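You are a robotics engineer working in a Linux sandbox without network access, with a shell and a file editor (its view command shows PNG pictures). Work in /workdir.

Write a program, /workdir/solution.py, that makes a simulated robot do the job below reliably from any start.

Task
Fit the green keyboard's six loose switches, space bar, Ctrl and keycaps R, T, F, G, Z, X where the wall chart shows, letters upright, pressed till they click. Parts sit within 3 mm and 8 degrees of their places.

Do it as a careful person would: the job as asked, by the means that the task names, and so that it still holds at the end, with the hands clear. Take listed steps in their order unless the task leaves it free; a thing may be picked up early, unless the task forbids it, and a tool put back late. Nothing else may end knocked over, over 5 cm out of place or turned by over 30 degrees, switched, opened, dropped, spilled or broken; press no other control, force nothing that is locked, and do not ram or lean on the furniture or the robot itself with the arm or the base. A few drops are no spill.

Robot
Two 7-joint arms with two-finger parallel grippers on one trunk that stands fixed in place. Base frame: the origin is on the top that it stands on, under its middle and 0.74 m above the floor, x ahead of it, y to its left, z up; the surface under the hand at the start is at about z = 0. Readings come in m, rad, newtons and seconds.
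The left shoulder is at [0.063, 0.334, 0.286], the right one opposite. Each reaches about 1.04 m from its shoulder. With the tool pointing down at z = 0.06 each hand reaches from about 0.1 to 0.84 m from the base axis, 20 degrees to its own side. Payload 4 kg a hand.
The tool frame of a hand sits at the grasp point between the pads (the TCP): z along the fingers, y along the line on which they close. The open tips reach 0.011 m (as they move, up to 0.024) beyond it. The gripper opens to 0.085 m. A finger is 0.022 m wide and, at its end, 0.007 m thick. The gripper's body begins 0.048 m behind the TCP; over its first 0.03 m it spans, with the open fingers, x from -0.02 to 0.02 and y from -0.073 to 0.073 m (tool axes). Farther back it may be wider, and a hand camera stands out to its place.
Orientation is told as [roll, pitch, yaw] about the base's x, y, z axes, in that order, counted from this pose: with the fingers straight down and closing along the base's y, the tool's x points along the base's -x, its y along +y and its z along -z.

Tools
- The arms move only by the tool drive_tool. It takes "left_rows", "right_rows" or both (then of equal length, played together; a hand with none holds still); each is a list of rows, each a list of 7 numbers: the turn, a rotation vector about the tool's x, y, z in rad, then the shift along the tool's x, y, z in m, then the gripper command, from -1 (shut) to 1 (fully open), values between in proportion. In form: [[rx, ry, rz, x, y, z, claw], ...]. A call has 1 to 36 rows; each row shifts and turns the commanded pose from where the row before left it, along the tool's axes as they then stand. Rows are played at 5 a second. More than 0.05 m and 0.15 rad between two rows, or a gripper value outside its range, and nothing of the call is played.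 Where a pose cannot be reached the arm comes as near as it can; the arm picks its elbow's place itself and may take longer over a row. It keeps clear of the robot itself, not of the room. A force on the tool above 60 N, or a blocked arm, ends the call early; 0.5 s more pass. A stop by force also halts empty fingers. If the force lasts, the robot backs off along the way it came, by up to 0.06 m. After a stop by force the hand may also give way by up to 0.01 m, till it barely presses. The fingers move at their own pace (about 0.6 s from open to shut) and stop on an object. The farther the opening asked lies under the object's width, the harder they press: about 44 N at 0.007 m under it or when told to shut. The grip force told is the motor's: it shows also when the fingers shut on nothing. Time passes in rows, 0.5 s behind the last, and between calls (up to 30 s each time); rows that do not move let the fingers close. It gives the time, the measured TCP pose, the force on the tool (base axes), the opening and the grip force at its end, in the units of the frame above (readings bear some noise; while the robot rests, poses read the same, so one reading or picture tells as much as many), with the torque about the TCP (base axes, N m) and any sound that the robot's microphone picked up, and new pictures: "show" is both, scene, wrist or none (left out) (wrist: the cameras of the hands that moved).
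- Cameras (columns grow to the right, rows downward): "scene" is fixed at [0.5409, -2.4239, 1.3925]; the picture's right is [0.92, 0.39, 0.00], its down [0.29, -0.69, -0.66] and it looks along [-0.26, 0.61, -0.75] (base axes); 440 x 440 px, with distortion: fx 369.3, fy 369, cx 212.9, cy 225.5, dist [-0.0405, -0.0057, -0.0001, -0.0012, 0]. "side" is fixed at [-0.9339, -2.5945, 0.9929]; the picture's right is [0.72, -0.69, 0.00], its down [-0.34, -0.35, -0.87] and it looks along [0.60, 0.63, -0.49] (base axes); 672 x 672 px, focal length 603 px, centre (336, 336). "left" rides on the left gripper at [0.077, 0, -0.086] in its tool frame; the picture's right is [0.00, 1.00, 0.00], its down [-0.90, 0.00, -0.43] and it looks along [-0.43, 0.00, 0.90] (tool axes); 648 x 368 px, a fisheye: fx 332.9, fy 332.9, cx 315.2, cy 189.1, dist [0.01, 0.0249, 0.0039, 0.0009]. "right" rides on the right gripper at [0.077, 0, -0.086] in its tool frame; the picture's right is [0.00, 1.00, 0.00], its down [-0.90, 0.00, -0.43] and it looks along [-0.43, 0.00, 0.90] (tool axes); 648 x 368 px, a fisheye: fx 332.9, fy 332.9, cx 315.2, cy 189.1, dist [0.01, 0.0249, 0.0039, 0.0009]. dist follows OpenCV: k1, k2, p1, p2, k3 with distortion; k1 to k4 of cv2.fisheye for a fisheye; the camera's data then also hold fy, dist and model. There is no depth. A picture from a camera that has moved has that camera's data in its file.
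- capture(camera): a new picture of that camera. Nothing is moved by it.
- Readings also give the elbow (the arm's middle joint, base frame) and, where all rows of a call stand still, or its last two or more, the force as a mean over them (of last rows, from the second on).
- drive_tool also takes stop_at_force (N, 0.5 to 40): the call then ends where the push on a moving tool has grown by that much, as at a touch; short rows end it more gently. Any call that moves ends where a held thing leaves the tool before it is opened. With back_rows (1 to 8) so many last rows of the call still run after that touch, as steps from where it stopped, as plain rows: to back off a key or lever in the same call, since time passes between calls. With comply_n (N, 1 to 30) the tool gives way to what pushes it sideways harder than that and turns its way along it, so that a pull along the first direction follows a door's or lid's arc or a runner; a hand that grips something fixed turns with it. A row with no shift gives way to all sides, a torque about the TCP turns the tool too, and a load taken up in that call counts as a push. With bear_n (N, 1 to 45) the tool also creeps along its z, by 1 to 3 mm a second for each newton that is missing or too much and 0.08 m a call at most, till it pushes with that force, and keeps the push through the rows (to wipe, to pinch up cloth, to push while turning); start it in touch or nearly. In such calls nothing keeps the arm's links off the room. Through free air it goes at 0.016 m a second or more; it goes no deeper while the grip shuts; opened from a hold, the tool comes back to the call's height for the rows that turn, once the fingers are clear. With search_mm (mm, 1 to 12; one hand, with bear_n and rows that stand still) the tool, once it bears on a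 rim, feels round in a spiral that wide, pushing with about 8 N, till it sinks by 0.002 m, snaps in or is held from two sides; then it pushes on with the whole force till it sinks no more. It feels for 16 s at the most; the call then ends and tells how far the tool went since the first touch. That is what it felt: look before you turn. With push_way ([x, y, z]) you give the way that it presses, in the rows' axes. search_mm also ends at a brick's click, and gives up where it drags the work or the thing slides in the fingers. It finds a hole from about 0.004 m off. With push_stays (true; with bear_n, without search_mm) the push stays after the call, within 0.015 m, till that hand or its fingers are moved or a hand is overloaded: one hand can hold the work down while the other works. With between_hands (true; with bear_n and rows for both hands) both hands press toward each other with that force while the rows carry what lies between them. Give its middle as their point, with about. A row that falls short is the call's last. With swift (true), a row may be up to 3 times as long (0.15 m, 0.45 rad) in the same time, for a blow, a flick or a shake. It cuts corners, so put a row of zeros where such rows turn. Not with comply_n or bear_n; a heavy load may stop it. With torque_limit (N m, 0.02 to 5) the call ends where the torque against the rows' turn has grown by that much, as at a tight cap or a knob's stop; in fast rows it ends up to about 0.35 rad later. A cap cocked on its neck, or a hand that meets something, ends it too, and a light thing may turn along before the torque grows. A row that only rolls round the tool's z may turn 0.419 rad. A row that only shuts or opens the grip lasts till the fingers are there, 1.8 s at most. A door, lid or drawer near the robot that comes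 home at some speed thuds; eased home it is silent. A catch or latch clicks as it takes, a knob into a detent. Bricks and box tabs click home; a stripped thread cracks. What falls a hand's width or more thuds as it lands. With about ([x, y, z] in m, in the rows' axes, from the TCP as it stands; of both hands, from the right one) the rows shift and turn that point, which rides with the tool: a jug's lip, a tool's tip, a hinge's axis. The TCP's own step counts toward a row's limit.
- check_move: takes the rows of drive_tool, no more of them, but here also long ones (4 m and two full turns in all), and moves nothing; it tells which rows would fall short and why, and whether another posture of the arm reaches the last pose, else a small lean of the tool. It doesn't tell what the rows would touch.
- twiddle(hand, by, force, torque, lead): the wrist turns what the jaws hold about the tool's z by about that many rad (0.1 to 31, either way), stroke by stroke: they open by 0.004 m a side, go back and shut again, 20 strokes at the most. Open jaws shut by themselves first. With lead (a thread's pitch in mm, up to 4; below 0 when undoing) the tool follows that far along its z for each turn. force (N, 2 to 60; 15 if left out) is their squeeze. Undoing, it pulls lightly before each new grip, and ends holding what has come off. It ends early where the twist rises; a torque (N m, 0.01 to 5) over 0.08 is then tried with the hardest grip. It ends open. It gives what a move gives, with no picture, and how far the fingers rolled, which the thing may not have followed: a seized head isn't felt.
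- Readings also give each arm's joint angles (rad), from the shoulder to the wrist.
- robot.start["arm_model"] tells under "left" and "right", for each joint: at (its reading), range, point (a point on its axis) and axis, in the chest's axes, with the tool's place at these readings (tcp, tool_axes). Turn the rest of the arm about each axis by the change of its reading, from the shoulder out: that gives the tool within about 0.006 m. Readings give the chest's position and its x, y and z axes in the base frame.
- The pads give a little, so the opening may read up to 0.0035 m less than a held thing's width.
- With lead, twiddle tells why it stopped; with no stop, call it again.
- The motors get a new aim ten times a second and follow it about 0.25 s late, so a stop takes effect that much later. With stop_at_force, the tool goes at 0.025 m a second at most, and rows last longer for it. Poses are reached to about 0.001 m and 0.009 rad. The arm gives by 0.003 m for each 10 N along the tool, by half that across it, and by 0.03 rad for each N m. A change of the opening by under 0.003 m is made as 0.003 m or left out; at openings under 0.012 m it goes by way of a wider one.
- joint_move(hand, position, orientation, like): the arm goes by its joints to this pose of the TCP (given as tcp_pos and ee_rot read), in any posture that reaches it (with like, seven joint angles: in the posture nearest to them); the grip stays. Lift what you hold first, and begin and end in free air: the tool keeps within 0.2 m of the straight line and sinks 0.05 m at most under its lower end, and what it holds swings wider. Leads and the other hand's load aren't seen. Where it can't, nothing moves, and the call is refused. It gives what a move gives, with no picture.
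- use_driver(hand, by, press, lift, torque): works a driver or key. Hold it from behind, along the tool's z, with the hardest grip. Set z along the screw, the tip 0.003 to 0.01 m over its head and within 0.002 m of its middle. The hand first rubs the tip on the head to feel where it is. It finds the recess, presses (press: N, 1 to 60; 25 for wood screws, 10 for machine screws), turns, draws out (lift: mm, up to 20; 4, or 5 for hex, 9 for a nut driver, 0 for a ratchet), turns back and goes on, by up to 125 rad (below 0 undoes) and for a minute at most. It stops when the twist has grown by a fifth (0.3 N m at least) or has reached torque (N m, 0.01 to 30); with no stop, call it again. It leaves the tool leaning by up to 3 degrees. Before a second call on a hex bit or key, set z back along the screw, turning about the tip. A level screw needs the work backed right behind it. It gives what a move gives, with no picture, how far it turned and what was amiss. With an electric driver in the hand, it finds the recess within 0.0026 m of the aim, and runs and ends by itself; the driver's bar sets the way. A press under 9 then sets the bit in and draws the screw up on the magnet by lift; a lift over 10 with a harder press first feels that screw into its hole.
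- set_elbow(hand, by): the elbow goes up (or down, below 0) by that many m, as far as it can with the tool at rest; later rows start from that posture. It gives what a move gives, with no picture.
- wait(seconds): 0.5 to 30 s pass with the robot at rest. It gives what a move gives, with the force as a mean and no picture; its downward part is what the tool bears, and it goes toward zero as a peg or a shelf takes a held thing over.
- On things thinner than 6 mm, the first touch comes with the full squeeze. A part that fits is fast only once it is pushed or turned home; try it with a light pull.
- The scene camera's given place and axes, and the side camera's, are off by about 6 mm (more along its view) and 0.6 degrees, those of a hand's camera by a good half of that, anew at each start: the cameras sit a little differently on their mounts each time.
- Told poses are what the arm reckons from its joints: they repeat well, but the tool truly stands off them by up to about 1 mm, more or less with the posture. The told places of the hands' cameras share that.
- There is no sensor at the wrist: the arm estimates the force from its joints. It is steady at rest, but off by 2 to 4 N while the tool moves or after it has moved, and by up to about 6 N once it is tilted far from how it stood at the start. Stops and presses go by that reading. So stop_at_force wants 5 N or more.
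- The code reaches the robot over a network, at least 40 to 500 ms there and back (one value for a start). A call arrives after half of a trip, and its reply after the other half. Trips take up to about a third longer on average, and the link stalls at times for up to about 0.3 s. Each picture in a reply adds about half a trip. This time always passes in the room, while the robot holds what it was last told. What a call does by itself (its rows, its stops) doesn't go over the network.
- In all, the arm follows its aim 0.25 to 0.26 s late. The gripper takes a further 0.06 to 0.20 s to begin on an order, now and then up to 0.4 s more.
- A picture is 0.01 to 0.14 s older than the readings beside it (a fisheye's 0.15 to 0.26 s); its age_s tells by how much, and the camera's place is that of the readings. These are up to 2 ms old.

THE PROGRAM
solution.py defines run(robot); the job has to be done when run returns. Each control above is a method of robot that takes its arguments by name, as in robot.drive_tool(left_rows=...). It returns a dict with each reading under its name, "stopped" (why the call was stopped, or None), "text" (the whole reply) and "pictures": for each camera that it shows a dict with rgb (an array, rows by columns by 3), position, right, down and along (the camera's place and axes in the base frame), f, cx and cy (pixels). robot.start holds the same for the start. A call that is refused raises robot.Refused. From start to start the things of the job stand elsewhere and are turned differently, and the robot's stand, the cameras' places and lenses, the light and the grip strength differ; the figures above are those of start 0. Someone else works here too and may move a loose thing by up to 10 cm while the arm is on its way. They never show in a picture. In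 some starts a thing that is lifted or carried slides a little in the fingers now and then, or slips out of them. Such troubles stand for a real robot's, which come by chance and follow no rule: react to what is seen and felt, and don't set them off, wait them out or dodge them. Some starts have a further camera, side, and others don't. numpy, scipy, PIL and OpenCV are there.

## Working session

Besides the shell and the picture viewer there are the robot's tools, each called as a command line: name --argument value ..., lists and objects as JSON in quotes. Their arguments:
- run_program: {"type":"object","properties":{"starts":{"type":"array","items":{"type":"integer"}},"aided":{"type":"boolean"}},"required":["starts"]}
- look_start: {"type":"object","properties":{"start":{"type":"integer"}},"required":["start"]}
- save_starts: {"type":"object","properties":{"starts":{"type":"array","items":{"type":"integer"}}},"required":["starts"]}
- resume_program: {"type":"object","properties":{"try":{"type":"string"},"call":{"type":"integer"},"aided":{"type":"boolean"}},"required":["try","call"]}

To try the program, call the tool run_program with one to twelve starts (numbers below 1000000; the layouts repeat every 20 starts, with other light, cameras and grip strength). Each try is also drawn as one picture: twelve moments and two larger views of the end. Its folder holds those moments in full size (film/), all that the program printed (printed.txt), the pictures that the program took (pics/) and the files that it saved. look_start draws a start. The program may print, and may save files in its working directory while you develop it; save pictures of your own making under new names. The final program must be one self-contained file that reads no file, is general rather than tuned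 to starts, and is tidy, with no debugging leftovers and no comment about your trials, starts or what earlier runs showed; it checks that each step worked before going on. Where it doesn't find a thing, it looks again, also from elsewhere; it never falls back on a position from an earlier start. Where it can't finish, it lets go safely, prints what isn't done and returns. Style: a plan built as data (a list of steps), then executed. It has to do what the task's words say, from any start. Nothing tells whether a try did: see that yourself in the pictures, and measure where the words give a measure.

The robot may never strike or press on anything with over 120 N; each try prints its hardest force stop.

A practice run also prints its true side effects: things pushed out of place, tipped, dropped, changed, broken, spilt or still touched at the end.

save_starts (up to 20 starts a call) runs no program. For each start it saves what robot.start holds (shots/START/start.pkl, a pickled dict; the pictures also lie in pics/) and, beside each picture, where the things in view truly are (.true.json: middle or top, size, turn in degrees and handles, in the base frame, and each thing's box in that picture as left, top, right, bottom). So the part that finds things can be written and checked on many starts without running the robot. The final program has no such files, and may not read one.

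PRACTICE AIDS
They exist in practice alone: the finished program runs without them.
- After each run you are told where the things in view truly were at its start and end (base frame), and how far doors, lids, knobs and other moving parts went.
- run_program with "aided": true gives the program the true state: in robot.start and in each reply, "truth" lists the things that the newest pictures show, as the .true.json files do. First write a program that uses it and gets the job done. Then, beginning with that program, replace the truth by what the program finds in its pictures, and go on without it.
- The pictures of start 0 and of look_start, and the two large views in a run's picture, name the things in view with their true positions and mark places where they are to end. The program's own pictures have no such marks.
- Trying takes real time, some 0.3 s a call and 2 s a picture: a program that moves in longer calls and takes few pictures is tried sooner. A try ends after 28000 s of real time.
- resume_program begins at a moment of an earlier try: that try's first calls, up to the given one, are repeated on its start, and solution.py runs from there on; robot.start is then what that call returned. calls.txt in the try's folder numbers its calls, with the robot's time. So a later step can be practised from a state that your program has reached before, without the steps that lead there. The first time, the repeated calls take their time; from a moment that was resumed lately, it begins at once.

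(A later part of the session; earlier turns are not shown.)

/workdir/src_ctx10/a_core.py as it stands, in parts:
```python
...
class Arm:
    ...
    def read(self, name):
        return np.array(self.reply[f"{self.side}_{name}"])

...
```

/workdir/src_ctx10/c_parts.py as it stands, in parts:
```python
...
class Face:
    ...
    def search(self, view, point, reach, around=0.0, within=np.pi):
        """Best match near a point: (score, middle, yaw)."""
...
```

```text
fit the R keycap: the fingers cannot get down the sides of the part
fit the F keycap: the jaws did not close on the part
fit the F keycap: the jaws did not close on the part
fit the G keycap: the jaws did not close on the part
fit the X keycap: the jaws did not close on the part
fit the R keycap: the jaws did not close on the part
fit the R keycap: the jaws did not close on the part
fit the R keycap: the jaws did not close on the part
All parts are fitted.

start 161: the program ran to its end; ended at 2200 s after 1216 calls; force stops 0; side effects: none; picture: runs/029_start161/film.png
truly, at the start (base frame, m): red key switch middle [0.394, 0.019, 0.01], turned -123.0 degrees; red key switch middle [0.395, -0.016, 0.01], turned -101.0 degrees; red key switch middle [0.399, -0.048, 0.01], turned -90.0 degrees; red key switch middle [0.426, 0.02, 0.01], turned -73.0 degrees; brown key switch middle [0.428, -0.011, 0.01], turned -76.0 degrees; brown key switch middle [0.43, -0.047, 0.01], turned -79.0 degrees; letter keycap middle [0.382, 0.187, 0.009], turned -65.0 degrees; letter keycap middle [0.383, 0.151, 0.009], turned -91.0 degrees; letter keycap middle [0.385, 0.118, 0.009], turned -70.0 degrees; letter keycap middle [0.416, 0.189, 0.009], turned -85.0 degrees; letter keycap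 middle [0.42, 0.154, 0.009], turned -70.0 degrees; letter keycap middle [0.42, 0.118, 0.009], turned -76.0 degrees; space bar middle [0.383, -0.214, 0.005], turned 96.0 degrees; control keycap middle [0.274, -0.163, 0.005], turned -98.0 degrees; kettle lid middle [0.611, 0.354, 0.215], turned to -0.0 degrees (shut 0.0, open 82.0); kettle middle [0.61, 0.326, 0.114], turned -90.0 degrees
truly, at the end (base frame, m): red key switch middle [0.316, -0.006, 0.014], turned -88.0 degrees; red key switch middle [0.317, -0.025, 0.014], turned -88.0 degrees; red key switch middle [0.317, -0.044, 0.014], turned -88.0 degrees; red key switch middle [0.319, -0.072, 0.014], turned -87.0 degrees; brown key switch middle [0.32, -0.101, 0.014], turned -87.0 degrees; brown key switch middle [0.296, 0.003, 0.014], turned -88.0 degrees; letter keycap middle [0.292, 0.097, 0.028], turned -87.0 degrees; letter keycap middle [0.293, 0.079, 0.028], turned -88.0 degrees; letter keycap middle [0.395, 0.127, 0.009], turned -86.0 degrees; letter keycap middle [0.274, 0.073, 0.028], turned -89.0 degrees; letter keycap middle [0.252, 0.139, 0.028], turned -88.0 degrees; letter keycap middle [0.253, 0.12, 0.028], turned -86.0 degrees; space bar middle [0.237, 0.059, 0.028], turned 90.0 degrees; control keycap middle [0.232, 0.178, 0.028], turned -91.0 degrees; home key socket middle [0.32, -0.101, 0.007], slid to -0.0 (shut 0.0, open 0.0); page up key socket middle [0.301, -0.102, 0.007], slid to -0.0 (shut 0.0, open 0.0)
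truly, parts that move: kettle lid turns from 0 (shut) to 82 (open) degrees: -0 at the start, -0 to -0 on the way, -0 at the end; home key socket slides from 0 (shut) to 0 (open) mm: -0 at the start, -0 to -0 on the way, -0 at the end; right key socket slides from 0 (shut) to 0 (open) mm: -0 at the start, -0 to -0 on the way, -0 at the end; end key socket slides from 0 (shut) to 0 (open) mm: -0 at the start, -0 to -0 on the way, -0 at the end; back key socket slides from 0 (shut) to 0 (open) mm: -0 at the start, -0 to 0.1 on the way, 0.1 at the end; backslash key socket slides from 0 (shut) to 0 (open) mm: -0 at the start, -0 to -0 on the way, -0 at the end; quote key socket slides from 0 (shut) to 0 (open) mm: -0 at the start, -0 to -0 on the way, -0 at the end; shift key socket slides from 0 (shut) to 0 (open) mm: -0 at the start, -0 to -0 on the way, -0 at the end
fit the R keycap: the jaws did not close on the part
fit the R keycap: the jaws did not close on the part
fit the R keycap: the jaws did not close on the part
fit the R keycap: the fingers cannot get down the sides of the part
fit the F keycap: the jaws did not close on the part
fit the F keycap: the jaws did not close on the part
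fit the F keycap: the jaws did not close on the part
fit the F keycap: the fingers cannot get down the sides of the part
fit the G keycap: the jaws did not close on the part
fit the G keycap: the jaws did not close on the part
fit the X keycap: the jaws did not close on the part
fit the X keycap: the jaws did not close on the part
fit the X keycap: the jaws did not close on the part
fit the X keycap: the jaws closed on nothing
fit the R keycap: the jaws closed on nothing
fit the R keycap: the fingers cannot get down the sides of the part
fit the F keycap: the fingers cannot get down the sides of the part
fit the R keycap: the jaws closed on nothing
fit the R keycap: the jaws closed on nothing
fit the R keycap: the jaws closed on nothing
fit the R keycap: the jaws did not close on the part
fit the F keycap: the jaws closed on nothing
fit the F keycap: the fingers cannot get down the sides of the part
Not done: fit the F keycap

start 162: the program ran to its end; ended at 2347 s after 1310 calls; force stops 0; side effects: none; picture: runs/029_start162/film.png
truly, at the start (base frame, m): red key switch middle [0.332, 0.058, 0.01], turned -121.0 degrees; red key switch middle [0.334, 0.023, 0.01], turned -100.0 degrees; red key switch middle [0.337, -0.009, 0.01], turned -89.0 degrees; red key switch middle [0.364, 0.059, 0.01], turned -72.0 degrees; brown key switch middle [0.366, 0.029, 0.01], turned -75.0 degrees; brown key switch middle [0.369, -0.007, 0.01], turned -77.0 degrees; letter keycap middle [0.341, 0.223, 0.009], turned -72.0 degrees; letter keycap middle [0.338, 0.187, 0.009], turned -98.0 degrees; letter keycap middle [0.337, 0.155, 0.009], turned -77.0 degrees; letter keycap middle [0.376, 0.221, 0.009], turned -92.0 degrees; letter keycap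 middle [0.375, 0.186, 0.009], turned -77.0 degrees; letter keycap middle [0.371, 0.15, 0.009], turned -83.0 degrees; space bar middle [0.264, -0.179, 0.005], turned 64.0 degrees; control keycap middle [0.188, -0.232, 0.005], turned -57.0 degrees; kettle lid middle [0.561, 0.404, 0.215], turned to -0.0 degrees (shut 0.0, open 82.0); kettle middle [0.56, 0.376, 0.114], turned -90.0 degrees
truly, at the end (base frame, m): red key switch middle [0.266, 0.025, 0.014], turned -87.0 degrees; red key switch middle [0.265, 0.044, 0.014], turned -87.0 degrees; red key switch middle [0.267, 0.006, 0.014], turned -87.0 degrees; red key switch middle [0.268, -0.022, 0.014], turned -87.0 degrees; brown key switch middle [0.269, -0.051, 0.014], turned -87.0 degrees; brown key switch middle [0.245, 0.053, 0.014], turned -87.0 degrees; letter keycap middle [0.349, 0.221, 0.009], turned -90.0 degrees; letter keycap middle [0.241, 0.129, 0.028], turned -88.0 degrees; letter keycap middle [0.345, 0.15, 0.009], turned -90.0 degrees; letter keycap middle [0.372, 0.211, 0.009], turned -90.0 degrees; letter keycap middle [0.2, 0.188, 0.028], turned -88.0 degrees; letter keycap middle [0.201, 0.169, 0.028], turned -87.0 degrees; space bar middle [0.185, 0.109, 0.028], turned 89.0 degrees; control keycap middle [0.179, 0.228, 0.028], turned -90.0 degrees; home key socket middle [0.269, -0.051, 0.007], slid to -0.0 (shut 0.0, open 0.0); page up key socket middle [0.25, -0.052, 0.007], slid to -0.0 (shut 0.0, open 0.0)
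truly, parts that move: kettle lid turns from 0 (shut) to 82 (open) degrees: -0 at the start, -0 to -0 on the way, -0 at the end; desk fan vanes turns from 0 (shut) to 180 (open) degrees: 0 at the start, 0 to 0 on the way, 0 at the end; page up key socket slides from 0 (shut) to 0 (open) mm: -0 at the start, -0 to -0 on the way, -0 at the end; page down key socket slides from 0 (shut) to 0 (open) mm: -0 at the start, -0 to -0 on the way, -0 at the end; switch stem slides from 0 (shut) to 3 (open) mm: -0 at the start, -0 to 3.2 on the way, -0 at the end; back key socket slides from 0 (shut) to 0 (open) mm: -0 at the start, -0 to -0 on the way, -0 at the end; backslash key socket slides from 0 (shut) to 0 (open) mm: -0 at the start, -0 to -0 on the way, -0 at the end; quote key socket slides from 0 (shut) to 0 (open) mm: -0 at the start, -0 to -0 on the way, -0 at the end
fit the red switch on Back: something is in the fingers' way
fit the red switch on Back: the jaws closed on nothing
fit the red switch on Back: the right arm stopped: stopped in row 9 (right hand): the held thing left the tool
fit the R keycap: the jaws did not close on the part
fit the R keycap: the jaws did not close on the part
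fit the R keycap: the jaws did not close on the part
fit the R keycap: the fingers cannot get down the sides of the part
fit the F keycap: the jaws did not close on the part
fit the F keycap: the jaws did not close on the part
fit the F keycap: the jaws did not close on the part
fit the F keycap: the fingers cannot get down the sides of the part
fit the G keycap: the jaws did not close on the part
fit the G keycap: the right arm stopped: stopped in row 3 (right hand): the held thing left the tool
fit the G keycap: the jaws closed on nothing
fit the G keycap: the fingers cannot get down the sides of the part
fit the X keycap: the right arm stopped: stopped in row 3 (right hand): the held thing left the tool
fit the R keycap: the fingers cannot get down the sides of the part
fit the F keycap: the fingers cannot get down the sides of the part
fit the G keycap: the jaws closed on nothing
fit the G keycap: the fingers cannot get down the sides of the part
fit the R keycap: the fingers cannot get down the sides of the part
fit the F keycap: the jaws closed on nothing
fit the G keycap: the jaws closed on nothing
fit the R keycap: the fingers cannot get down the sides of the part
fit the F keycap: the fingers cannot get down the sides of the part
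fit the G keycap: the jaws did not close on the part
Not done: fit the R keycap; fit the F keycap; fit the G keycap

start 163: the program ran to its end; ended at 1421 s after 793 calls; force stops 0; side effects: none; picture: runs/029_start163/film.png
truly, at the start (base frame, m): red key switch middle [0.387, -0.013, 0.01], turned -133.0 degrees; red key switch middle [0.383, -0.047, 0.01], turned -111.0 degrees; red key switch middle [0.38, -0.079, 0.01], turned -100.0 degrees; red key switch middle [0.419, -0.017, 0.01], turned -83.0 degrees; brown key switch middle [0.416, -0.048, 0.01], turned -86.0 degrees; brown key switch middle [0.411, -0.084, 0.01], turned -89.0 degrees; letter keycap middle [0.392, 0.18, 0.009], turned -69.0 degrees; letter keycap middle [0.392, 0.144, 0.009], turned -95.0 degrees; letter keycap middle [0.392, 0.112, 0.009], turned -73.0 degrees; letter keycap middle [0.427, 0.18, 0.009], turned -89.0 degrees; letter keycap middle [0.429, 0.145, 0.009], turned -73.0 degrees; letter keycap middle [0.427, 0.109, 0.009], turned -80.0 degrees; space bar middle [0.216, -0.218, 0.005], turned 51.0 degrees; control keycap middle [0.356, -0.191, 0.005], turned 108.0 degrees; kettle lid middle [0.611, 0.355, 0.215], turned to -0.0 degrees (shut 0.0, open 82.0); kettle switch middle [0.513, 0.303, 0.038], turned to 0.0 degrees (shut 0.0, open 14.0)
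truly, at the end (base frame, m): red key switch middle [0.314, -0.025, 0.014], turned -87.0 degrees; red key switch middle [0.313, -0.006, 0.014], turned -87.0 degrees; red key switch middle [0.315, -0.044, 0.014], turned -87.0 degrees; red key switch middle [0.317, -0.073, 0.014], turned -87.0 degrees; brown key switch middle [0.318, -0.101, 0.014], turned -87.0 degrees; brown key switch middle [0.294, 0.002, 0.014], turned -87.0 degrees; letter keycap middle [0.29, 0.097, 0.028], turned -88.0 degrees; letter keycap middle [0.291, 0.078, 0.028], turned -86.0 degrees; letter keycap middle [0.271, 0.091, 0.028], turned -86.0 degrees; letter keycap middle [0.272, 0.072, 0.028], turned -87.0 degrees; letter keycap middle [0.25, 0.138, 0.028], turned -86.0 degrees; letter keycap middle [0.251, 0.119, 0.028], turned -87.0 degrees; space bar middle [0.234, 0.059, 0.028], turned -90.0 degrees; control keycap middle [0.229, 0.177, 0.028], turned -91.0 degrees; home key socket middle [0.318, -0.101, 0.007], slid to -0.0 (shut 0.0, open 0.0); page up key socket middle [0.299, -0.102, 0.007], slid to -0.0 (shut 0.0, open 0.0)
truly, parts that move: kettle lid turns from 0 (shut) to 82 (open) degrees: -0 at the start, -0 to -0 on the way, -0 at the end; kettle switch turns from 0 (shut) to 14 (open) degrees: 0 at the start, 0 to 0 on the way, 0 at the end; home key socket slides from 0 (shut) to 0 (open) mm: -0 at the start, -0 to 0.3 on the way, -0 at the end; right key socket slides from 0 (shut) to 0 (open) mm: -0 at the start, -0 to -0 on the way, -0 at the end; end key socket slides from 0 (shut) to 0 (open) mm: -0 at the start, -0 to -0 on the way, -0 at the end; back key socket slides from 0 (shut) to 0 (open) mm: -0 at the start, -0 to -0 on the way, -0 at the end; backslash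 key socket slides from 0 (shut) to 0 (open) mm: -0 at the start, -0 to -0 on the way, -0 at the end; quote key socket slides from 0 (shut) to 0 (open) mm: -0 at the start, -0 to -0 on the way, -0 at the end
fit the red switch on Back: the jaws did not close on the part
fit the Ctrl keycap: the Ctrl is not felt where it was seen
fit the F keycap: the right arm stopped: stopped in row 2 (right hand): the held thing left the tool
fit the G keycap: the jaws did not close on the part
fit the X keycap: the jaws did not close on the part
All parts are fitted.

start 164: the program ran to its end; ended at 1583 s after 798 calls; force stops 0; side effects: none; picture: runs/029_start164/film.png
truly, at the start (base frame, m): red key switch middle [0.382, 0.013, 0.01], turned -120.0 degrees; red key switch middle [0.384, -0.021, 0.01], turned -99.0 degrees; red key switch middle [0.388, -0.053, 0.01], turned -88.0 degrees; red key switch middle [0.414, 0.015, 0.01], turned -71.0 degrees; brown key switch middle [0.417, -0.015, 0.01], turned -74.0 degrees; brown key switch middle [0.42, -0.051, 0.01], turned -76.0 degrees; letter keycap middle [0.382, 0.167, 0.009], turned -67.0 degrees; letter keycap middle [0.382, 0.131, 0.009], turned -93.0 degrees; letter keycap middle [0.384, 0.099, 0.009], turned -72.0 degrees; letter keycap middle [0.417, 0.168, 0.009], turned -87.0 degrees; letter keycap middle [0.419, 0.133, 0.009], turned -71.0 degrees; letter keycap middle [0.418, 0.097, 0.009], turned -78.0 degrees; space bar middle [0.381, -0.203, 0.005], turned 90.0 degrees; control keycap middle [0.279, -0.307, 0.005], turned 53.0 degrees; keycap middle [0.52, -0.08, 0.028], turned -81.0 degrees; keycap middle [0.515, -0.05, 0.028], turned -81.0 degrees
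truly, at the end (base frame, m): red key switch middle [0.313, -0.006, 0.014], turned -88.0 degrees; red key switch middle [0.313, -0.025, 0.014], turned -88.0 degrees; red key switch middle [0.314, -0.044, 0.014], turned -88.0 degrees; red key switch middle [0.315, -0.072, 0.014], turned -88.0 degrees; brown key switch middle [0.316, -0.101, 0.014], turned -88.0 degrees; brown key switch middle [0.293, 0.003, 0.014], turned -88.0 degrees; letter keycap middle [0.29, 0.098, 0.028], turned -85.0 degrees; letter keycap middle [0.291, 0.079, 0.028], turned -88.0 degrees; letter keycap middle [0.271, 0.093, 0.028], turned -88.0 degrees; letter keycap middle [0.272, 0.074, 0.028], turned -89.0 degrees; letter keycap middle [0.251, 0.139, 0.028], turned -88.0 degrees; letter keycap middle [0.251, 0.12, 0.028], turned -88.0 degrees; space bar middle [0.234, 0.06, 0.028], turned 88.0 degrees; control keycap middle [0.23, 0.179, 0.028], turned -92.0 degrees; home key socket middle [0.316, -0.101, 0.007], slid to -0.0 (shut 0.0, open 0.0); page up key socket middle [0.297, -0.101, 0.007], slid to -0.0 (shut 0.0, open 0.0)
truly, parts that move: home key socket slides from 0 (shut) to 0 (open) mm: -0 at the start, -0 to -0 on the way, -0 at the end; right key socket slides from 0 (shut) to 0 (open) mm: -0 at the start, -0 to -0 on the way, -0 at the end; end key socket slides from 0 (shut) to 0 (open) mm: -0 at the start, -0 to -0 on the way, -0 at the end; back key socket slides from 0 (shut) to 0 (open) mm: -0 at the start, -0 to -0 on the way, -0 at the end; backslash key socket slides from 0 (shut) to 0 (open) mm: -0 at the start, -0 to -0 on the way, -0 at the end; quote key socket slides from 0 (shut) to 0 (open) mm: -0 at the start, -0 to -0 on the way, -0 at the end; close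 bracket key socket slides from 0 (shut) to 0 (open) mm: -0 at the start, -0 to -0 on the way, -0 at the end; switch stem slides from 0 (shut) to 3 (open) mm: -0 at the start, -0 to 3.2 on the way, -0 at the end
fit the R keycap: the jaws did not close on the part
fit the R keycap: the jaws did not close on the part
fit the F keycap: the jaws did not close on the part
fit the F keycap: the jaws did not close on the part
fit the G keycap: the jaws did not close on the part
fit the G keycap: the jaws did not close on the part
fit the X keycap: the jaws did not close on the part
All parts are fitted.

start 165: the program ran to its end; ended at 1132 s after 754 calls; force stops 0; side effects: none; picture: runs/029_start165/film.png
truly, at the start (base frame, m): red key switch middle [0.335, -0.026, 0.01], turned -115.0 degrees; red key switch middle [0.341, -0.061, 0.01], turned -93.0 degrees; red key switch middle [0.349, -0.092, 0.01], turned -82.0 degrees; red key switch middle [0.367, -0.021, 0.01], turned -65.0 degrees; brown key switch middle [0.373, -0.051, 0.01], turned -68.0 degrees; brown key switch middle [0.38, -0.087, 0.01], turned -71.0 degrees; letter keycap middle [0.327, 0.175, 0.009], turned -68.0 degrees; letter keycap middle [0.327, 0.139, 0.009], turned -94.0 degrees; letter keycap middle [0.328, 0.106, 0.009], turned -73.0 degrees; letter keycap middle [0.362, 0.175, 0.009], turned -88.0 degrees; letter keycap middle [0.364, 0.14, 0.009], turned -73.0 degrees; letter keycap middle [0.362, 0.104, 0.009], turned -79.0 degrees; space bar middle [0.245, -0.249, 0.005], turned -45.0 degrees; control keycap middle [0.319, -0.165, 0.005], turned 132.0 degrees; kettle lid middle [0.561, 0.355, 0.215], turned to -0.0 degrees (shut 0.0, open 82.0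); lid middle [0.66, 0.15, 0.21], turned -90.0 degrees
truly, at the end (base frame, m): red key switch middle [0.264, -0.006, 0.014], turned -88.0 degrees; red key switch middle [0.265, -0.025, 0.014], turned -88.0 degrees; red key switch middle [0.266, -0.044, 0.014], turned -88.0 degrees; red key switch middle [0.267, -0.072, 0.014], turned -88.0 degrees; brown key switch middle [0.267, -0.101, 0.014], turned -88.0 degrees; brown key switch middle [0.245, 0.003, 0.014], turned -88.0 degrees; letter keycap middle [0.242, 0.098, 0.028], turned -89.0 degrees; letter keycap middle [0.243, 0.079, 0.028], turned -88.0 degrees; letter keycap middle [0.223, 0.093, 0.028], turned -88.0 degrees; letter keycap middle [0.224, 0.074, 0.028], turned -91.0 degrees; letter keycap middle [0.203, 0.14, 0.028], turned -89.0 degrees; letter keycap middle [0.203, 0.121, 0.028], turned -90.0 degrees; space bar middle [0.186, 0.061, 0.028], turned -89.0 degrees; control keycap middle [0.182, 0.18, 0.028], turned -91.0 degrees; home key socket middle [0.267, -0.101, 0.007], slid to -0.0 (shut 0.0, open 0.0); back key socket middle [0.267, -0.072, 0.007], slid to -0.0 (shut 0.0, open 0.0)
truly, parts that move: kettle lid turns from 0 (shut) to 82 (open) degrees: -0 at the start, -0 to -0 on the way, -0 at the end; desk fan vanes turns from 0 (shut) to 180 (open) degrees: 0 at the start, 0 to 0 on the way, 0 at the end; page up key socket slides from 0 (shut) to 0 (open) mm: -0 at the start, -0 to -0 on the way, -0 at the end; page down key socket slides from 0 (shut) to 0 (open) mm: -0 at the start, -0 to -0 on the way, -0 at the end; back key socket slides from 0 (shut) to 0 (open) mm: -0 at the start, -0 to -0 on the way, -0 at the end; backslash key socket slides from 0 (shut) to 0 (open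) mm: -0 at the start, -0 to -0 on the way, -0 at the end; quote key socket slides from 0 (shut) to 0 (open) mm: -0 at the start, -0 to -0 on the way, -0 at the end; close bracket key socket slides from 0 (shut) to 0 (open) mm: -0 at the start, -0 to -0 on the way, -0 at the end
fit the F keycap: the jaws did not close on the part
fit the G keycap: the jaws did not close on the part
fit the X keycap: the jaws did not close on the part
All parts are fitted.

start 178: the program ran to its end; ended at 2528 s after 1311 calls; force stops 0; side effects: none; picture: runs/029_start178/film.png
truly, at the start (base frame, m): red key switch middle [0.376, 0.145, 0.01], turned -125.0 degrees; red key switch middle [0.376, 0.11, 0.01], turned -103.0 degrees; red key switch middle [0.378, 0.078, 0.01], turned -92.0 degrees; red key switch middle [0.408, 0.145, 0.01], turned -75.0 degrees; brown key switch middle [0.409, 0.114, 0.01], turned -79.0 degrees; brown key switch middle [0.409, 0.078, 0.01], turned -81.0 degrees; letter keycap middle [0.379, 0.301, 0.009], turned -63.0 degrees; letter keycap middle [0.382, 0.265, 0.009], turned -89.0 degrees; letter keycap middle [0.385, 0.233, 0.009], turned -68.0 degrees; letter keycap middle [0.414, 0.304, 0.009], turned -83.0 degrees; letter keycap middle [0.418, 0.269, 0.009], turned -68.0 degrees; letter keycap middle [0.42, 0.233, 0.009], turned -74.0 degrees; space bar middle [0.303, -0.205, 0.005], turned -21.0 degrees; control keycap middle [0.223, -0.022, 0.005], turned 141.0 degrees; kettle lid middle [0.611, 0.504, 0.215], turned to -0.0 degrees (shut 0.0, open 82.0); mug middle [0.375, 0.455, 0.048], turned -105.0 degrees
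truly, at the end (base frame, m): red key switch middle [0.316, 0.109, 0.014], turned -88.0 degrees; red key switch middle [0.315, 0.128, 0.014], turned -88.0 degrees; red key switch middle [0.314, 0.147, 0.014], turned -88.0 degrees; red key switch middle [0.317, 0.08, 0.014], turned -88.0 degrees; brown key switch middle [0.295, 0.155, 0.014], turned -88.0 degrees; brown key switch middle [0.318, 0.052, 0.014], turned -88.0 degrees; letter keycap middle [0.292, 0.25, 0.028], turned -88.0 degrees; letter keycap middle [0.292, 0.231, 0.028], turned -89.0 degrees; letter keycap middle [0.273, 0.245, 0.028], turned -89.0 degrees; letter keycap middle [0.273, 0.226, 0.028], turned -87.0 degrees; letter keycap middle [0.252, 0.292, 0.028], turned -87.0 degrees; letter keycap middle [0.418, 0.21, 0.009], turned -86.0 degrees; space bar middle [0.236, 0.213, 0.028], turned -91.0 degrees; control keycap middle [0.232, 0.331, 0.028], turned -91.0 degrees; home key socket middle [0.318, 0.052, 0.007], slid to -0.0 (shut 0.0, open 0.0); page up key socket middle [0.299, 0.051, 0.007], slid to -0.0 (shut 0.0, open 0.0)
truly, parts that move: kettle lid turns from 0 (shut) to 82 (open) degrees: -0 at the start, -0 to -0 on the way, -0 at the end; home key socket slides from 0 (shut) to 0 (open) mm: -0 at the start, -0 to -0 on the way, -0 at the end; page up key socket slides from 0 (shut) to 0 (open) mm: -0 at the start, -0 to -0 on the way, -0 at the end; volume down button slides from 0 (shut) to 2 (open) mm: -0 at the start, -0 to -0 on the way, -0 at the end; channel down button slides from 0 (shut) to 2 (open) mm: -0 at the start, -0 to -0 on the way, -0 at the end; right key socket slides from 0 (shut) to 0 (open) mm: -0 at the start, -0 to -0 on the way, -0 at the end; end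 key socket slides from 0 (shut) to 0 (open) mm: -0 at the start, -0 to -0 on the way, -0 at the end; comma key socket slides from 0 (shut) to 0 (open) mm: -0 at the start, -0 to -0 on the way, -0 at the end
fit the red switch on 0: the right arm stopped: stopped in row 3 (right hand): the held thing left the tool
fit the Ctrl keycap: the right arm stopped: a pose is out of its reach
fit the R keycap: the jaws did not close on the part
fit the R keycap: the jaws did not close on the part
fit the R keycap: the jaws did not close on the part
fit the R keycap: the fingers cannot get down the sides of the part
fit the F keycap: the jaws did not close on the part
fit the F keycap: the jaws did not close on the part
fit the F keycap: the jaws closed on nothing
fit the F keycap: the right arm stopped: stopped in row 16 (right hand): the held thing left the tool
fit the X keycap: the jaws did not close on the part
fit the R keycap: the jaws closed on nothing
fit the X keycap: the jaws closed on nothing
fit the R keycap: the part lies out of reach
fit the X keycap: the fingers cannot get down the sides of the part
fit the X keycap: the jaws did not close on the part
Not done: fit the X keycap
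```

```bash
cd /workdir; for s in 147 148 150 163 165; do echo $s; awk '/== R R 0/,0' runs/029_start$s/log.txt | grep -E 'drag|pinch| in |eased|TROUBLE|shut|pick' | cut -c1-150 | head -24; done
```

```text
147
#54  pick R turn 0.0 clear -0.9 [-2.3 -0.9 -3.2]
#54  drag [-90.   0.  -4.] clear [1.3 2. ] [ 2.7 -7.  -2.4] [ 5.  -0.1  0. ] [-0.1 -6.   0. ]
#55   in [ 0.8 -0.2 -1. ] [ 0.4 -0.1 -0.1] -0.9
#55   pinch [-0.6 -0.7  0.6] 15.9 17.8 [ 2.   1.9 -1.9]
#56  pick R turn 0.0 clear 0.8 [ 0.   0.  -4.2]
#57   in [-0.1 -0.  -1.3] [-0.1  0.1  0.5] 0.2
#57   shut [-0.1  0.1  0.4] 15.9 17.6
#60  pick T turn -0.0 clear 2.1 [ 0.   0.  -4.2]
#61   in [ 0.3 -0.  -1.2] [ 0.3 -0.1  0.5] -2.0
#61   shut [ 0.3  0.  -0.6] 15.9 17.6
#64  pick F turn -0.0 clear -0.9 [ 0.   0.  -3.2]
#64  drag [-0.  0. -4.] clear [1.2 2.2] [ 0.  -0.1 -2.4] [0. 2. 0.] [0. 3. 0.]
#65   in [ 0.2 -0.4 -1.1] [-0.2  0.1  0.3] -1.1
#65   pinch [ 0.3 -0.2  0.7] 15.9 17.4 [ 4.4  2.7 -0.8]
#66  pick F turn 0.0 clear 1.6 [ 0.   0.  -4.2]
#67   in [ 0.3 -0.1 -1.3] [-0.4 -0.7  0.1] -1.4
#67   shut [-0.5 -0.7  0.1] 15.9 17.1
#70  pick G turn 0.0 clear -1.0 [ 0.   0.  -4.2]
#70  drag [0. 0. 4.] clear [1.3 2.5] [-0.   0.1 -2.4] [-0.1 -5.   0. ] [-6.   1.1  0. ]
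#71   in [ 0.1  0.3 -1.3] [-0.6 -0.1  0.2] -0.1
#71   pinch [-0.5  0.7 -2. ] 12.9 0.1 [0.9 2.1 0.4]
#71 TROUBLE the jaws did not close on the part [361.  181.7  12.5] 
#80  pick G turn 0.0 clear 1.2 [-2.5  0.1 -4.2]
#81   in [-0.1 -0.  -1.1] [-0.1  0.   0.5] 1.0
148
#48  pick R turn -0.0 clear -0.9 [-2.3 -1.  -3.2]
#48  drag [-90.   0.  -4.] clear [0.9 2.6] [ 3.1 -6.8 -2.4] [6.  0.2 0. ] [1. 0. 0.]
#49   in [ 0.1 -0.3 -0.3] [0.3 0.4 0.4] -0.2
#49   pinch [ 0.5  0.1 -2.1] 9.2 2.6 [ 0.7 -0.6  1.9]
#49 TROUBLE the jaws did not close on the part [346.2 248.6  13.6] 
#56  pick R turn -90.0 clear 1.9 [ 0.   0.  -4.2]
#57   in [ 0.1 -0.4 -0.4] [ 0.1 -0.   0.2] 0.9
#57   shut [ 0.1 -0.   0.1] 16.1 17.5
#60  pick T turn -0.0 clear 2.1 [ 0.   0.  -4.2]
#61   in [-0.1  0.1 -0.5] [ 0.9 -0.2  0.8] 0.4
#61   shut [ 0.9 -0.2  0.8] 16.1 18.0
#64  pick F turn -0.0 clear -0.9 [ 0.   0.  -3.2]
#64  drag [-0.  0. -4.] clear [1.3 2.9] [ 2.4  0.7 -2.4] [-0.1  3.   0. ] [-0.1  2.   0. ]
#65   in [ 0.2 -0.2 -0.4] [-1.1  0.3 -0.9] 4.7
#65 TROUBLE something is in the fingers' way [349.1 190.9  11.7] 
#74  pick F turn -90.0 clear -1.0 [ 0.8 -2.4 -3.2]
#74  drag [ 0.  0. -4.] clear [1.3 2.8] [ 2.4  0.8 -2.4] [-0.1  4.   0. ] [-0.1  2.   0. ]
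#75   in [-0.1 -0.1 -0.3] [0.3 0.  0.3] 1.7
#75   pinch [ 0.6  0.4 -1.7] 12.9 0.7 [0.6 0.  2.4]
#75 TROUBLE the jaws did not close on the part [347.6 193.1  13.2] 
#84  pick F turn -180.0 clear 0.1 [ 5.   0.4 -4.2]
#84  drag [-180.    0.    4.] clear [1.5 2.8] [ 0.  -0.1 -2.4] [-0.  1.  0.] [-0.1  2.   0. ]
#85   in [-0.2  0.1 -0.6] [0.3 0.1 0.9] 0.5
#85   pinch [-0.1  0.6  0.8] 16.1 18.6 [ 0.6  0.5 -0.4]
150
#45  pick R turn 0.0 clear -1.0 [-2.4 -0.8 -3.2]
#45  drag [-90.   0.  -4.] clear [0.8 2.5] [ 2.3 -7.1 -2.4] [ 6.  -0.4  0. ] [ 1.  -0.1  0. ]
#46   in [-0.3  0.5 -0.8] [0.4 0.1 0.5] -0.6
#46   pinch [ 0.8  0.4 -1.5] 12.7 0.0 [-1.2  0.9 -0.6]
#46 TROUBLE the jaws did not close on the part [345.5 254.9  12.5] 
#53  pick R turn -90.0 clear 0.3 [ 0.1 -5.  -4.2]
#53  drag [-90.   0.  -4.] clear [1.5 2.1] [-0.1 -0.  -2.4] [0. 0. 0.] [-0.6 -8.   0. ]
#54   in [ 0.3  0.8 -1.3] [ 0.   0.3 -0. ] -0.5
#54   pinch [ 0.5 -0.3 -1.9] 12.7 0.1 [-1.6  0.1  1.1]
#54 TROUBLE the jaws did not close on the part [345.3 264.1  12.4] 
#61  pick R turn 0.0 clear -0.9 [ 0.   0.  -3.2]
#61  drag [-90.   0.  -4.] clear [1.5 2.8] [-0.1  0.  -2.4] [ 2.  -0.1  0. ] [-0.6 -8.   0. ]
#62   in [ 0.   0.6 -1. ] [ 0.1  0.4 -0.2] -0.6
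#62   pinch [ 0.3  0.5 -1.3] 13.6 0.9 [-1.1  0.6  1.3]
#62 TROUBLE the jaws did not close on the part [347.1 263.6  12.1] 
#68 TROUBLE the fingers cannot get down the sides of the part [400.7 262.5  48.4] 
#69  pick T turn 0.0 clear 2.1 [ 0.   0.  -4.2]
#70   in [ 0.6  0.3 -1.2] [-0.2  0.3  0.9] -1.3
#70   shut [ 0.   0.5 -0.2] 16.0 19.5
#73  pick F turn 0.0 clear -0.9 [ 0.   0.  -3.2]
#73  drag [ 0.  0. -4.] clear [1.3 2.2] [ 2.5  0.5 -2.4] [0.1 2.  0. ] [0.2 3.  0. ]
#74   in [ 0.7  0.  -1.3] [0.  0.8 0.4] -1.4
#74   pinch [ 0.3  0.7 -1.9] 13.2 0.1 [-2.   0.7  0.5]
#74 TROUBLE the jaws did not close on the part [337.7 196.5  12.4] 
163
#86  pick R turn 0.0 clear -0.9 [-2.3 -0.9 -3.2]
#86  drag [-90.   0.  -4.] clear [1.2 2.9] [ 2.8 -7.  -2.4] [ 6. -0.  0.] [ 1. -0.  0.]
#87   in [ 0.3 -0.1 -0.3] [0.4 0.5 0.3] 0.8
#87   pinch [0.7 0.4 0.2] 16.0 18.2 [-0.6 -0.1 -0.3]
#88  pick R turn -90.0 clear 2.0 [ 0.   0.  -4.2]
#89   in [ 0.3  0.2 -0.3] [-0.1  0.3  0.6] 0.5
#89   shut [-0.1  0.4  0.6] 16.0 18.1
#94  pick T turn 0.0 clear 2.1 [ 0.   0.  -4.2]
#95   in [-0.2  0.  -0.2] [ 0.  -0.1  0.7] 0.6
#95   shut [ 0.  -0.1  0.6] 16.0 18.7
#98  pick F turn 0.0 clear -0.9 [ 0.   0.  -3.2]
#98  drag [ 0.  0. -4.] clear [1.3 2.9] [ 2.4  0.7 -2.4] [-0.  3.  0.] [-0.  2.  0.]
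#99   in [ 0.1  0.1 -0.3] [-0.4 -0.3 -0.1] -0.2
#99   pinch [-0.7 -0.6  0.2] 16.0 18.6 [-0.1  0.7  0.5]
#99 TROUBLE the right arm stopped: stopped in row 2 (right hand): the held thing left the tool; the commanded pose is now the measured one [394.1 116.
#108  pick F turn -0.0 clear 1.1 [ 0.   0.  -4.2]
#109   in [-0.1  0.4 -0.1] [-0.2 -0.  -0. ] 1.1
#109   shut [-0.3 -0.  -0. ] 16.0 19.2
#112  pick G turn 0.0 clear -1.1 [ 0.   0.  -4.2]
#112  drag [0. 0. 4.] clear [1.3 2.4] [ 0.   0.1 -2.4] [-0. -5.  0.] [-6.  1.  0.]
#113   in [ 0.1 -0.1 -0.2] [-0.1 -0.3  0.2] 1.4
#113   pinch [-0.3  0.9 -1.8] 12.8 0.1 [-0.8  0.6  2.3]
#113 TROUBLE the jaws did not close on the part [427.5 176.   13.4] 
#122  pick G turn -0.0 clear 0.8 [ 5.  -0.5 -4.2]
165
#47  pick R turn -0.0 clear -0.9 [-2.3 -0.9 -3.2]
#47  drag [-90.   0.  -4.] clear [0.7 2.4] [ 2.8 -7.  -2.4] [6. 0. 0.] [1. 0. 0.]
#48   in [ 0.3 -0.6 -0.2] [-0.7  0.3  0.3] 1.3
#48   pinch [-0.3  0.2 -0.1] 15.9 19.4 [ 0.7 -0.4  0.1]
#49  pick R turn -90.0 clear 1.2 [ 0.   0.  -4.2]
#50   in [ 0.5 -0.3 -0.1] [0.2 0.1 0.5] -0.4
#50   shut [ 0.3 -0.   0.5] 15.9 19.7
#55  pick T turn 0.0 clear 2.1 [ 0.   0.  -4.2]
#56   in [ 0.4 -0.3 -0.3] [-0.1 -0.2  0.6] 0.4
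#56   shut [-0.1 -0.2  0.6] 15.9 20.2
#59  pick F turn 0.0 clear -0.9 [ 0.   0.  -3.2]
#59  drag [ 0.  0. -4.] clear [1.3 2. ] [ 2.4  0.7 -2.4] [-0.  2.  0.] [-0.  3.  0.]
#60   in [ 0.3 -0.2 -0.4] [-0.1 -0.3  0.2] 0.4
#60   pinch [-0.   0.4 -1.8] 12.9 0.1 [ 0.9 -0.2  1.7]
#60 TROUBLE the jaws did not close on the part [332.1 109.3  13.2] 
#69  pick F turn -90.0 clear -0.9 [ 0.   0.  -3.2]
#69  drag [-90.   0.  -4.] clear [1.2 2. ] [-0.1 -0.  -2.4] [6. 0. 0.] [-3.  5.  0.]
#70   in [ 0.1 -0.7 -0.3] [ 0.7  0.6 -0.2] 1.2
#70   pinch [ 0.2  0.7 -0. ] 15.9 19.3 [-0.1  0.7 -0.1]
#71  pick F turn 0.0 clear 3.8 [ 0.   0.  -4.2]
#72   in [ 0.6 -0.3 -0.3] [-0.4 -0.4  0.3] 0.3
#72   shut [-0.4 -0.3  0.4] 15.9 19.9
#75  pick G turn 0.0 clear -0.9 [ 0.   0.  -3.2]
#75  drag [0. 0. 4.] clear [1.3 2.3] [ 0.   0.1 -2.4] [ 0. -5.  0.] [-6.  1.  0.]
```

```bash
cd /workdir && for a in 165:60 150:54 163:113 165:48 147:71 148:49; do s=${a%:*}; n=${a#*:}; echo $a; grep " #$n " runs/029_start$s/trace.txt | sed 's/ el .* w / w /' | sed -n '2,14p' | cut -c1-110; done
```

```text
165:60
709.0 #60 tip [332.7 107.4  13.2] turn [0.3 0.  0. ] w 9.9 
709.8 #60 tip [332.4 107.5  17.1] turn [0.3 0.  0. ] w 9.9 
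710.9 #60 tip [332.1 107.3  17.3] turn [ 0.3   0.   -0.07] w 20.1 
711.9 #60 tip [332.1 107.4  15.1] turn [ 0.3   0.   -0.07] w 20.1 
712.9 #60 tip [332.3 107.5  15.3] turn [ 0.3   0.   -0.07] w 20.1 
713.8 #60 tip [332.4 108.2  16.2] turn [ 0.3   0.   -0.07] w 20.1 
714.8 #60 tip [331.3 108.5  16. ] turn [ 0.3   0.   -0.07] w 20.1 
715.7 #60 tip [332.4 107.3  16.3] turn [ 0.3   0.   -0.07] w 20.1 
717.3 #60 tip [332.3 107.5  11.4] turn [ 0.3   0.   -0.07] w 20.1 
718.2 #60 tip [332.3 107.6  11.5] turn [ 0.3   0.   -0.07] w 20.1 
719.2 #60 tip [332.2 107.4  10.7] turn [ 0.3   0.   -0.07] w 20.1 
720.1 #60 tip [332.2 107.4  10.7] turn [ 0.3   0.   -0.07] w 16.8 
721.3 #60 tip [332.  108.6  10.6] turn [ 0.01  0.   -0.07] w 16.8 
150:54
628.4 #54 tip [345.5 264.1  12.3] turn [-1.56  0.    0.  ] w 9.7 
629.4 #54 tip [345.8 263.   16.7] turn [-1.56  0.    0.  ] w 9.7 
630.8 #54 tip [345.9 262.5  17. ] turn [-1.56  0.   -0.07] w 19.6 
632.0 #54 tip [345.8 262.4  14.6] turn [-1.56  0.   -0.07] w 19.6 
633.3 #54 tip [345.9 263.6  15.2] turn [-1.56  0.   -0.07] w 19.6 
635.1 #54 tip [345.7 263.4  10.4] turn [-1.56  0.   -0.07] w 19.6 
636.3 #54 tip [345.8 263.6   9.9] turn [-1.56  0.   -0.07] w 19.6 
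637.5 #54 tip [345.7 263.5  10.5] turn [-1.56  0.   -0.07] w 16.8 
638.5 #54 tip [345.8 263.3  10.1] turn [-1.64  0.   -0.07] w 16.8 
639.7 #54 tip [346.  264.1  11.1] turn [-1.64  0.    0.  ] w 16.8 
641.1 #54 tip [345.3 264.1  12.4] turn [-1.64  0.    0.  ] w 12.7 
642.7 #54 tip [345.2 264.2  10.4] turn [-1.64  0.    0.  ] w 17.6 
644.3 #54 tip [345.3 265.   50.7] turn [-1.64  0.    0.  ] w 17.6 
163:113
1118.3 #113 tip [427.3 180.9  13.4] turn [-0.02  0.    0.  ] w 10.1 
1119.3 #113 tip [427.3 179.9  17.6] turn [-0.02  0.    0.  ] w 10.1 
1120.7 #113 tip [427.2 180.1  17.7] turn [-0.02  0.    0.07] w 20.0 
1121.8 #113 tip [427.1 180.2  15.7] turn [-0.02  0.    0.07] w 20.0 
1123.0 #113 tip [427.5 180.4  16.9] turn [-0.02  0.    0.07] w 20.0 
1124.1 #113 tip [427.  179.2  16. ] turn [-0.02  0.    0.07] w 20.0 
1125.4 #113 tip [427.1 180.1  15.9] turn [-0.02  0.    0.07] w 20.0 
1126.6 #113 tip [427.2 180.3  16.9] turn [-0.02  0.    0.07] w 20.0 
1128.3 #113 tip [427.1 179.9  11.9] turn [-0.02  0.    0.07] w 20.0 
1129.5 #113 tip [427.1 179.9  12. ] turn [-0.02  0.    0.07] w 20.0 
1130.7 #113 tip [427.3 179.9  10.7] turn [-0.02  0.    0.07] w 20.0 
1131.9 #113 tip [427.3 179.9  10.9] turn [-0.02  0.    0.07] w 16.7 
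1133.8 #113 tip [427.3 175.7  10.8] turn [-0.    0.    0.07] w 16.7 
165:48
575.0 #48 tip [332.9 166.9  13.4] turn [-1.18  0.    0.  ] w 9.9 
575.8 #48 tip [332.8 166.9  17.8] turn [-1.18  0.    0.  ] w 9.9 
576.9 #48 tip [332.8 166.7  17.6] turn [-1.18  0.   -0.07] w 20.1 
577.9 #48 tip [332.8 166.8  15.7] turn [-1.18  0.   -0.07] w 20.1 
578.8 #48 tip [332.8 166.9  15.9] turn [-1.18  0.   -0.07] w 20.1 
579.8 #48 tip [331.8 167.3  16.8] turn [-1.18  0.   -0.07] w 20.1 
580.8 #48 tip [331.8 167.2  16.6] turn [-1.18  0.   -0.07] w 20.1 
581.7 #48 tip [331.8 167.2  16.7] turn [-1.18  0.   -0.07] w 20.1 
583.3 #48 tip [331.8 166.3  11.5] turn [-1.18  0.   -0.07] w 20.1 
584.2 #48 tip [331.8 166.3  11.7] turn [-1.18  0.   -0.07] w 20.1 
585.2 #48 tip [332.2 166.3  10.8] turn [-1.18  0.   -0.07] w 20.1 
586.1 #48 tip [332.2 166.2  10.6] turn [-1.18  0.   -0.07] w 16.8 
587.5 #48 tip [335.1 166.3  10.5] turn [-1.57  0.   -0.07] w 16.8 
147:71
905.5 #71 tip [359.6 187.1  12.3] turn [0.01 0.   0.  ] w 9.9 
906.6 #71 tip [360.3 186.2  16. ] turn [0.01 0.   0.  ] w 9.9 
908.0 #71 tip [360.4 186.2  16.6] turn [0.01 0.   0.07] w 20.1 
909.1 #71 tip [360.7 186.4  14.2] turn [0.01 0.   0.07] w 20.1 
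910.3 #71 tip [360.6 186.4  15.2] turn [0.01 0.   0.07] w 20.1 
911.4 #71 tip [361.  185.5  15. ] turn [0.01 0.   0.07] w 20.1 
912.6 #71 tip [359.6 186.   14.8] turn [0.01 0.   0.07] w 20.1 
913.8 #71 tip [361.  185.5  15.2] turn [0.01 0.   0.07] w 20.1 
915.5 #71 tip [361.2 185.8  10.4] turn [0.01 0.   0.07] w 20.1 
916.6 #71 tip [361.3 185.9  10.6] turn [0.01 0.   0.07] w 20.1 
917.8 #71 tip [361.2 186.    9.7] turn [0.01 0.   0.07] w 20.1 
919.0 #71 tip [361.2 185.9   9.6] turn [0.01 0.   0.07] w 16.8 
921.0 #71 tip [361.1 180.8  10. ] turn [-0.01  0.    0.07] w 17.1 
148:49
571.8 #49 tip [343.1 249.9  13.3] turn [-1.14  0.    0.  ] w 9.9 
572.6 #49 tip [343.5 248.6  18.4] turn [-1.14  0.    0.  ] w 9.9 
573.9 #49 tip [343.3 249.2  18.5] turn [-1.14  0.   -0.07] w 20.0 
574.9 #49 tip [343.5 248.8  16.1] turn [-1.14  0.   -0.07] w 20.0 
575.9 #49 tip [343.6 248.9  16.3] turn [-1.14  0.   -0.07] w 20.0 
577.0 #49 tip [343.6 248.9  16.3] turn [-1.14  0.   -0.07] w 20.0 
578.0 #49 tip [342.4 248.7  16.3] turn [-1.14  0.   -0.07] w 20.0 
579.0 #49 tip [343.5 248.9  16.3] turn [-1.14  0.   -0.07] w 20.0 
580.6 #49 tip [343.1 248.9  11.3] turn [-1.14  0.   -0.07] w 20.0 
581.6 #49 tip [343.1 248.9  11.4] turn [-1.14  0.   -0.07] w 20.0 
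582.7 #49 tip [343.2 248.9  10.4] turn [-1.14  0.   -0.07] w 20.0 
583.7 #49 tip [343.2 248.9  10.3] turn [-1.14  0.   -0.07] w 16.8 
585.1 #49 tip [346.2 248.1  10.6] turn [-1.53  0.   -0.07] w 16.8 
```

```bash
cd /workdir && python - <<'EOF'
import glob,re,numpy as np
R=[]
for r in sorted(glob.glob('runs/029_*')):
    L=open(r+'/log.txt').read().splitlines()
    for i,l in enumerate(L):
        if '  pinch ' in l:
            d=[x for x in L[max(0,i-4):i] if ' drag ' in x][-1]; n=[x for x in L[max(0,i-3):i] if '  in ' in x][-1]
            f=lambda s:[np.array(g.split(),float) for g in re.findall(r'\[([-\d. e]+)\]',s)]
            D,N,P=f(d),f(n),f(l); w,g=map(float,re.search(r'\] (\S+) (\S+) \[',l).groups())
            R.append((g>8,D[0][2],D[1][1],round(float(np.hypot(*D[2][:2]))),N[1][2],any('eased' in x for x in L[i-1:i]),P[0][2],r[-3:]))
for ok in (True,False):
    A=[x for x in R if x[0]==ok]; print(ok,len(A),'roll0',sum(x[1]==0 for x in A),'roll+',sum(x[1]>0 for x in A),'in depth',np.percentile([x[4] for x in A],[10,50,90]),'eased',sum(x[5] for x in A),'offs',np.bincount([x[3] for x in A]),'z',np.percentile([x[6] for x in A],[10,50,90]))
EOF
```

```text
True 15 roll0 0 roll+ 8 in depth [-0.16  0.    0.76] eased 0 offs [11  0  1  0  0  0  0  0  3] z [0.08 0.4  0.66]
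False 79 roll0 2 roll+ 35 in depth [-0.12  0.2   0.6 ] eased 2 offs [57  0  7  5  0  1  0  6  3] z [-2.  -1.7 -1.5]
```

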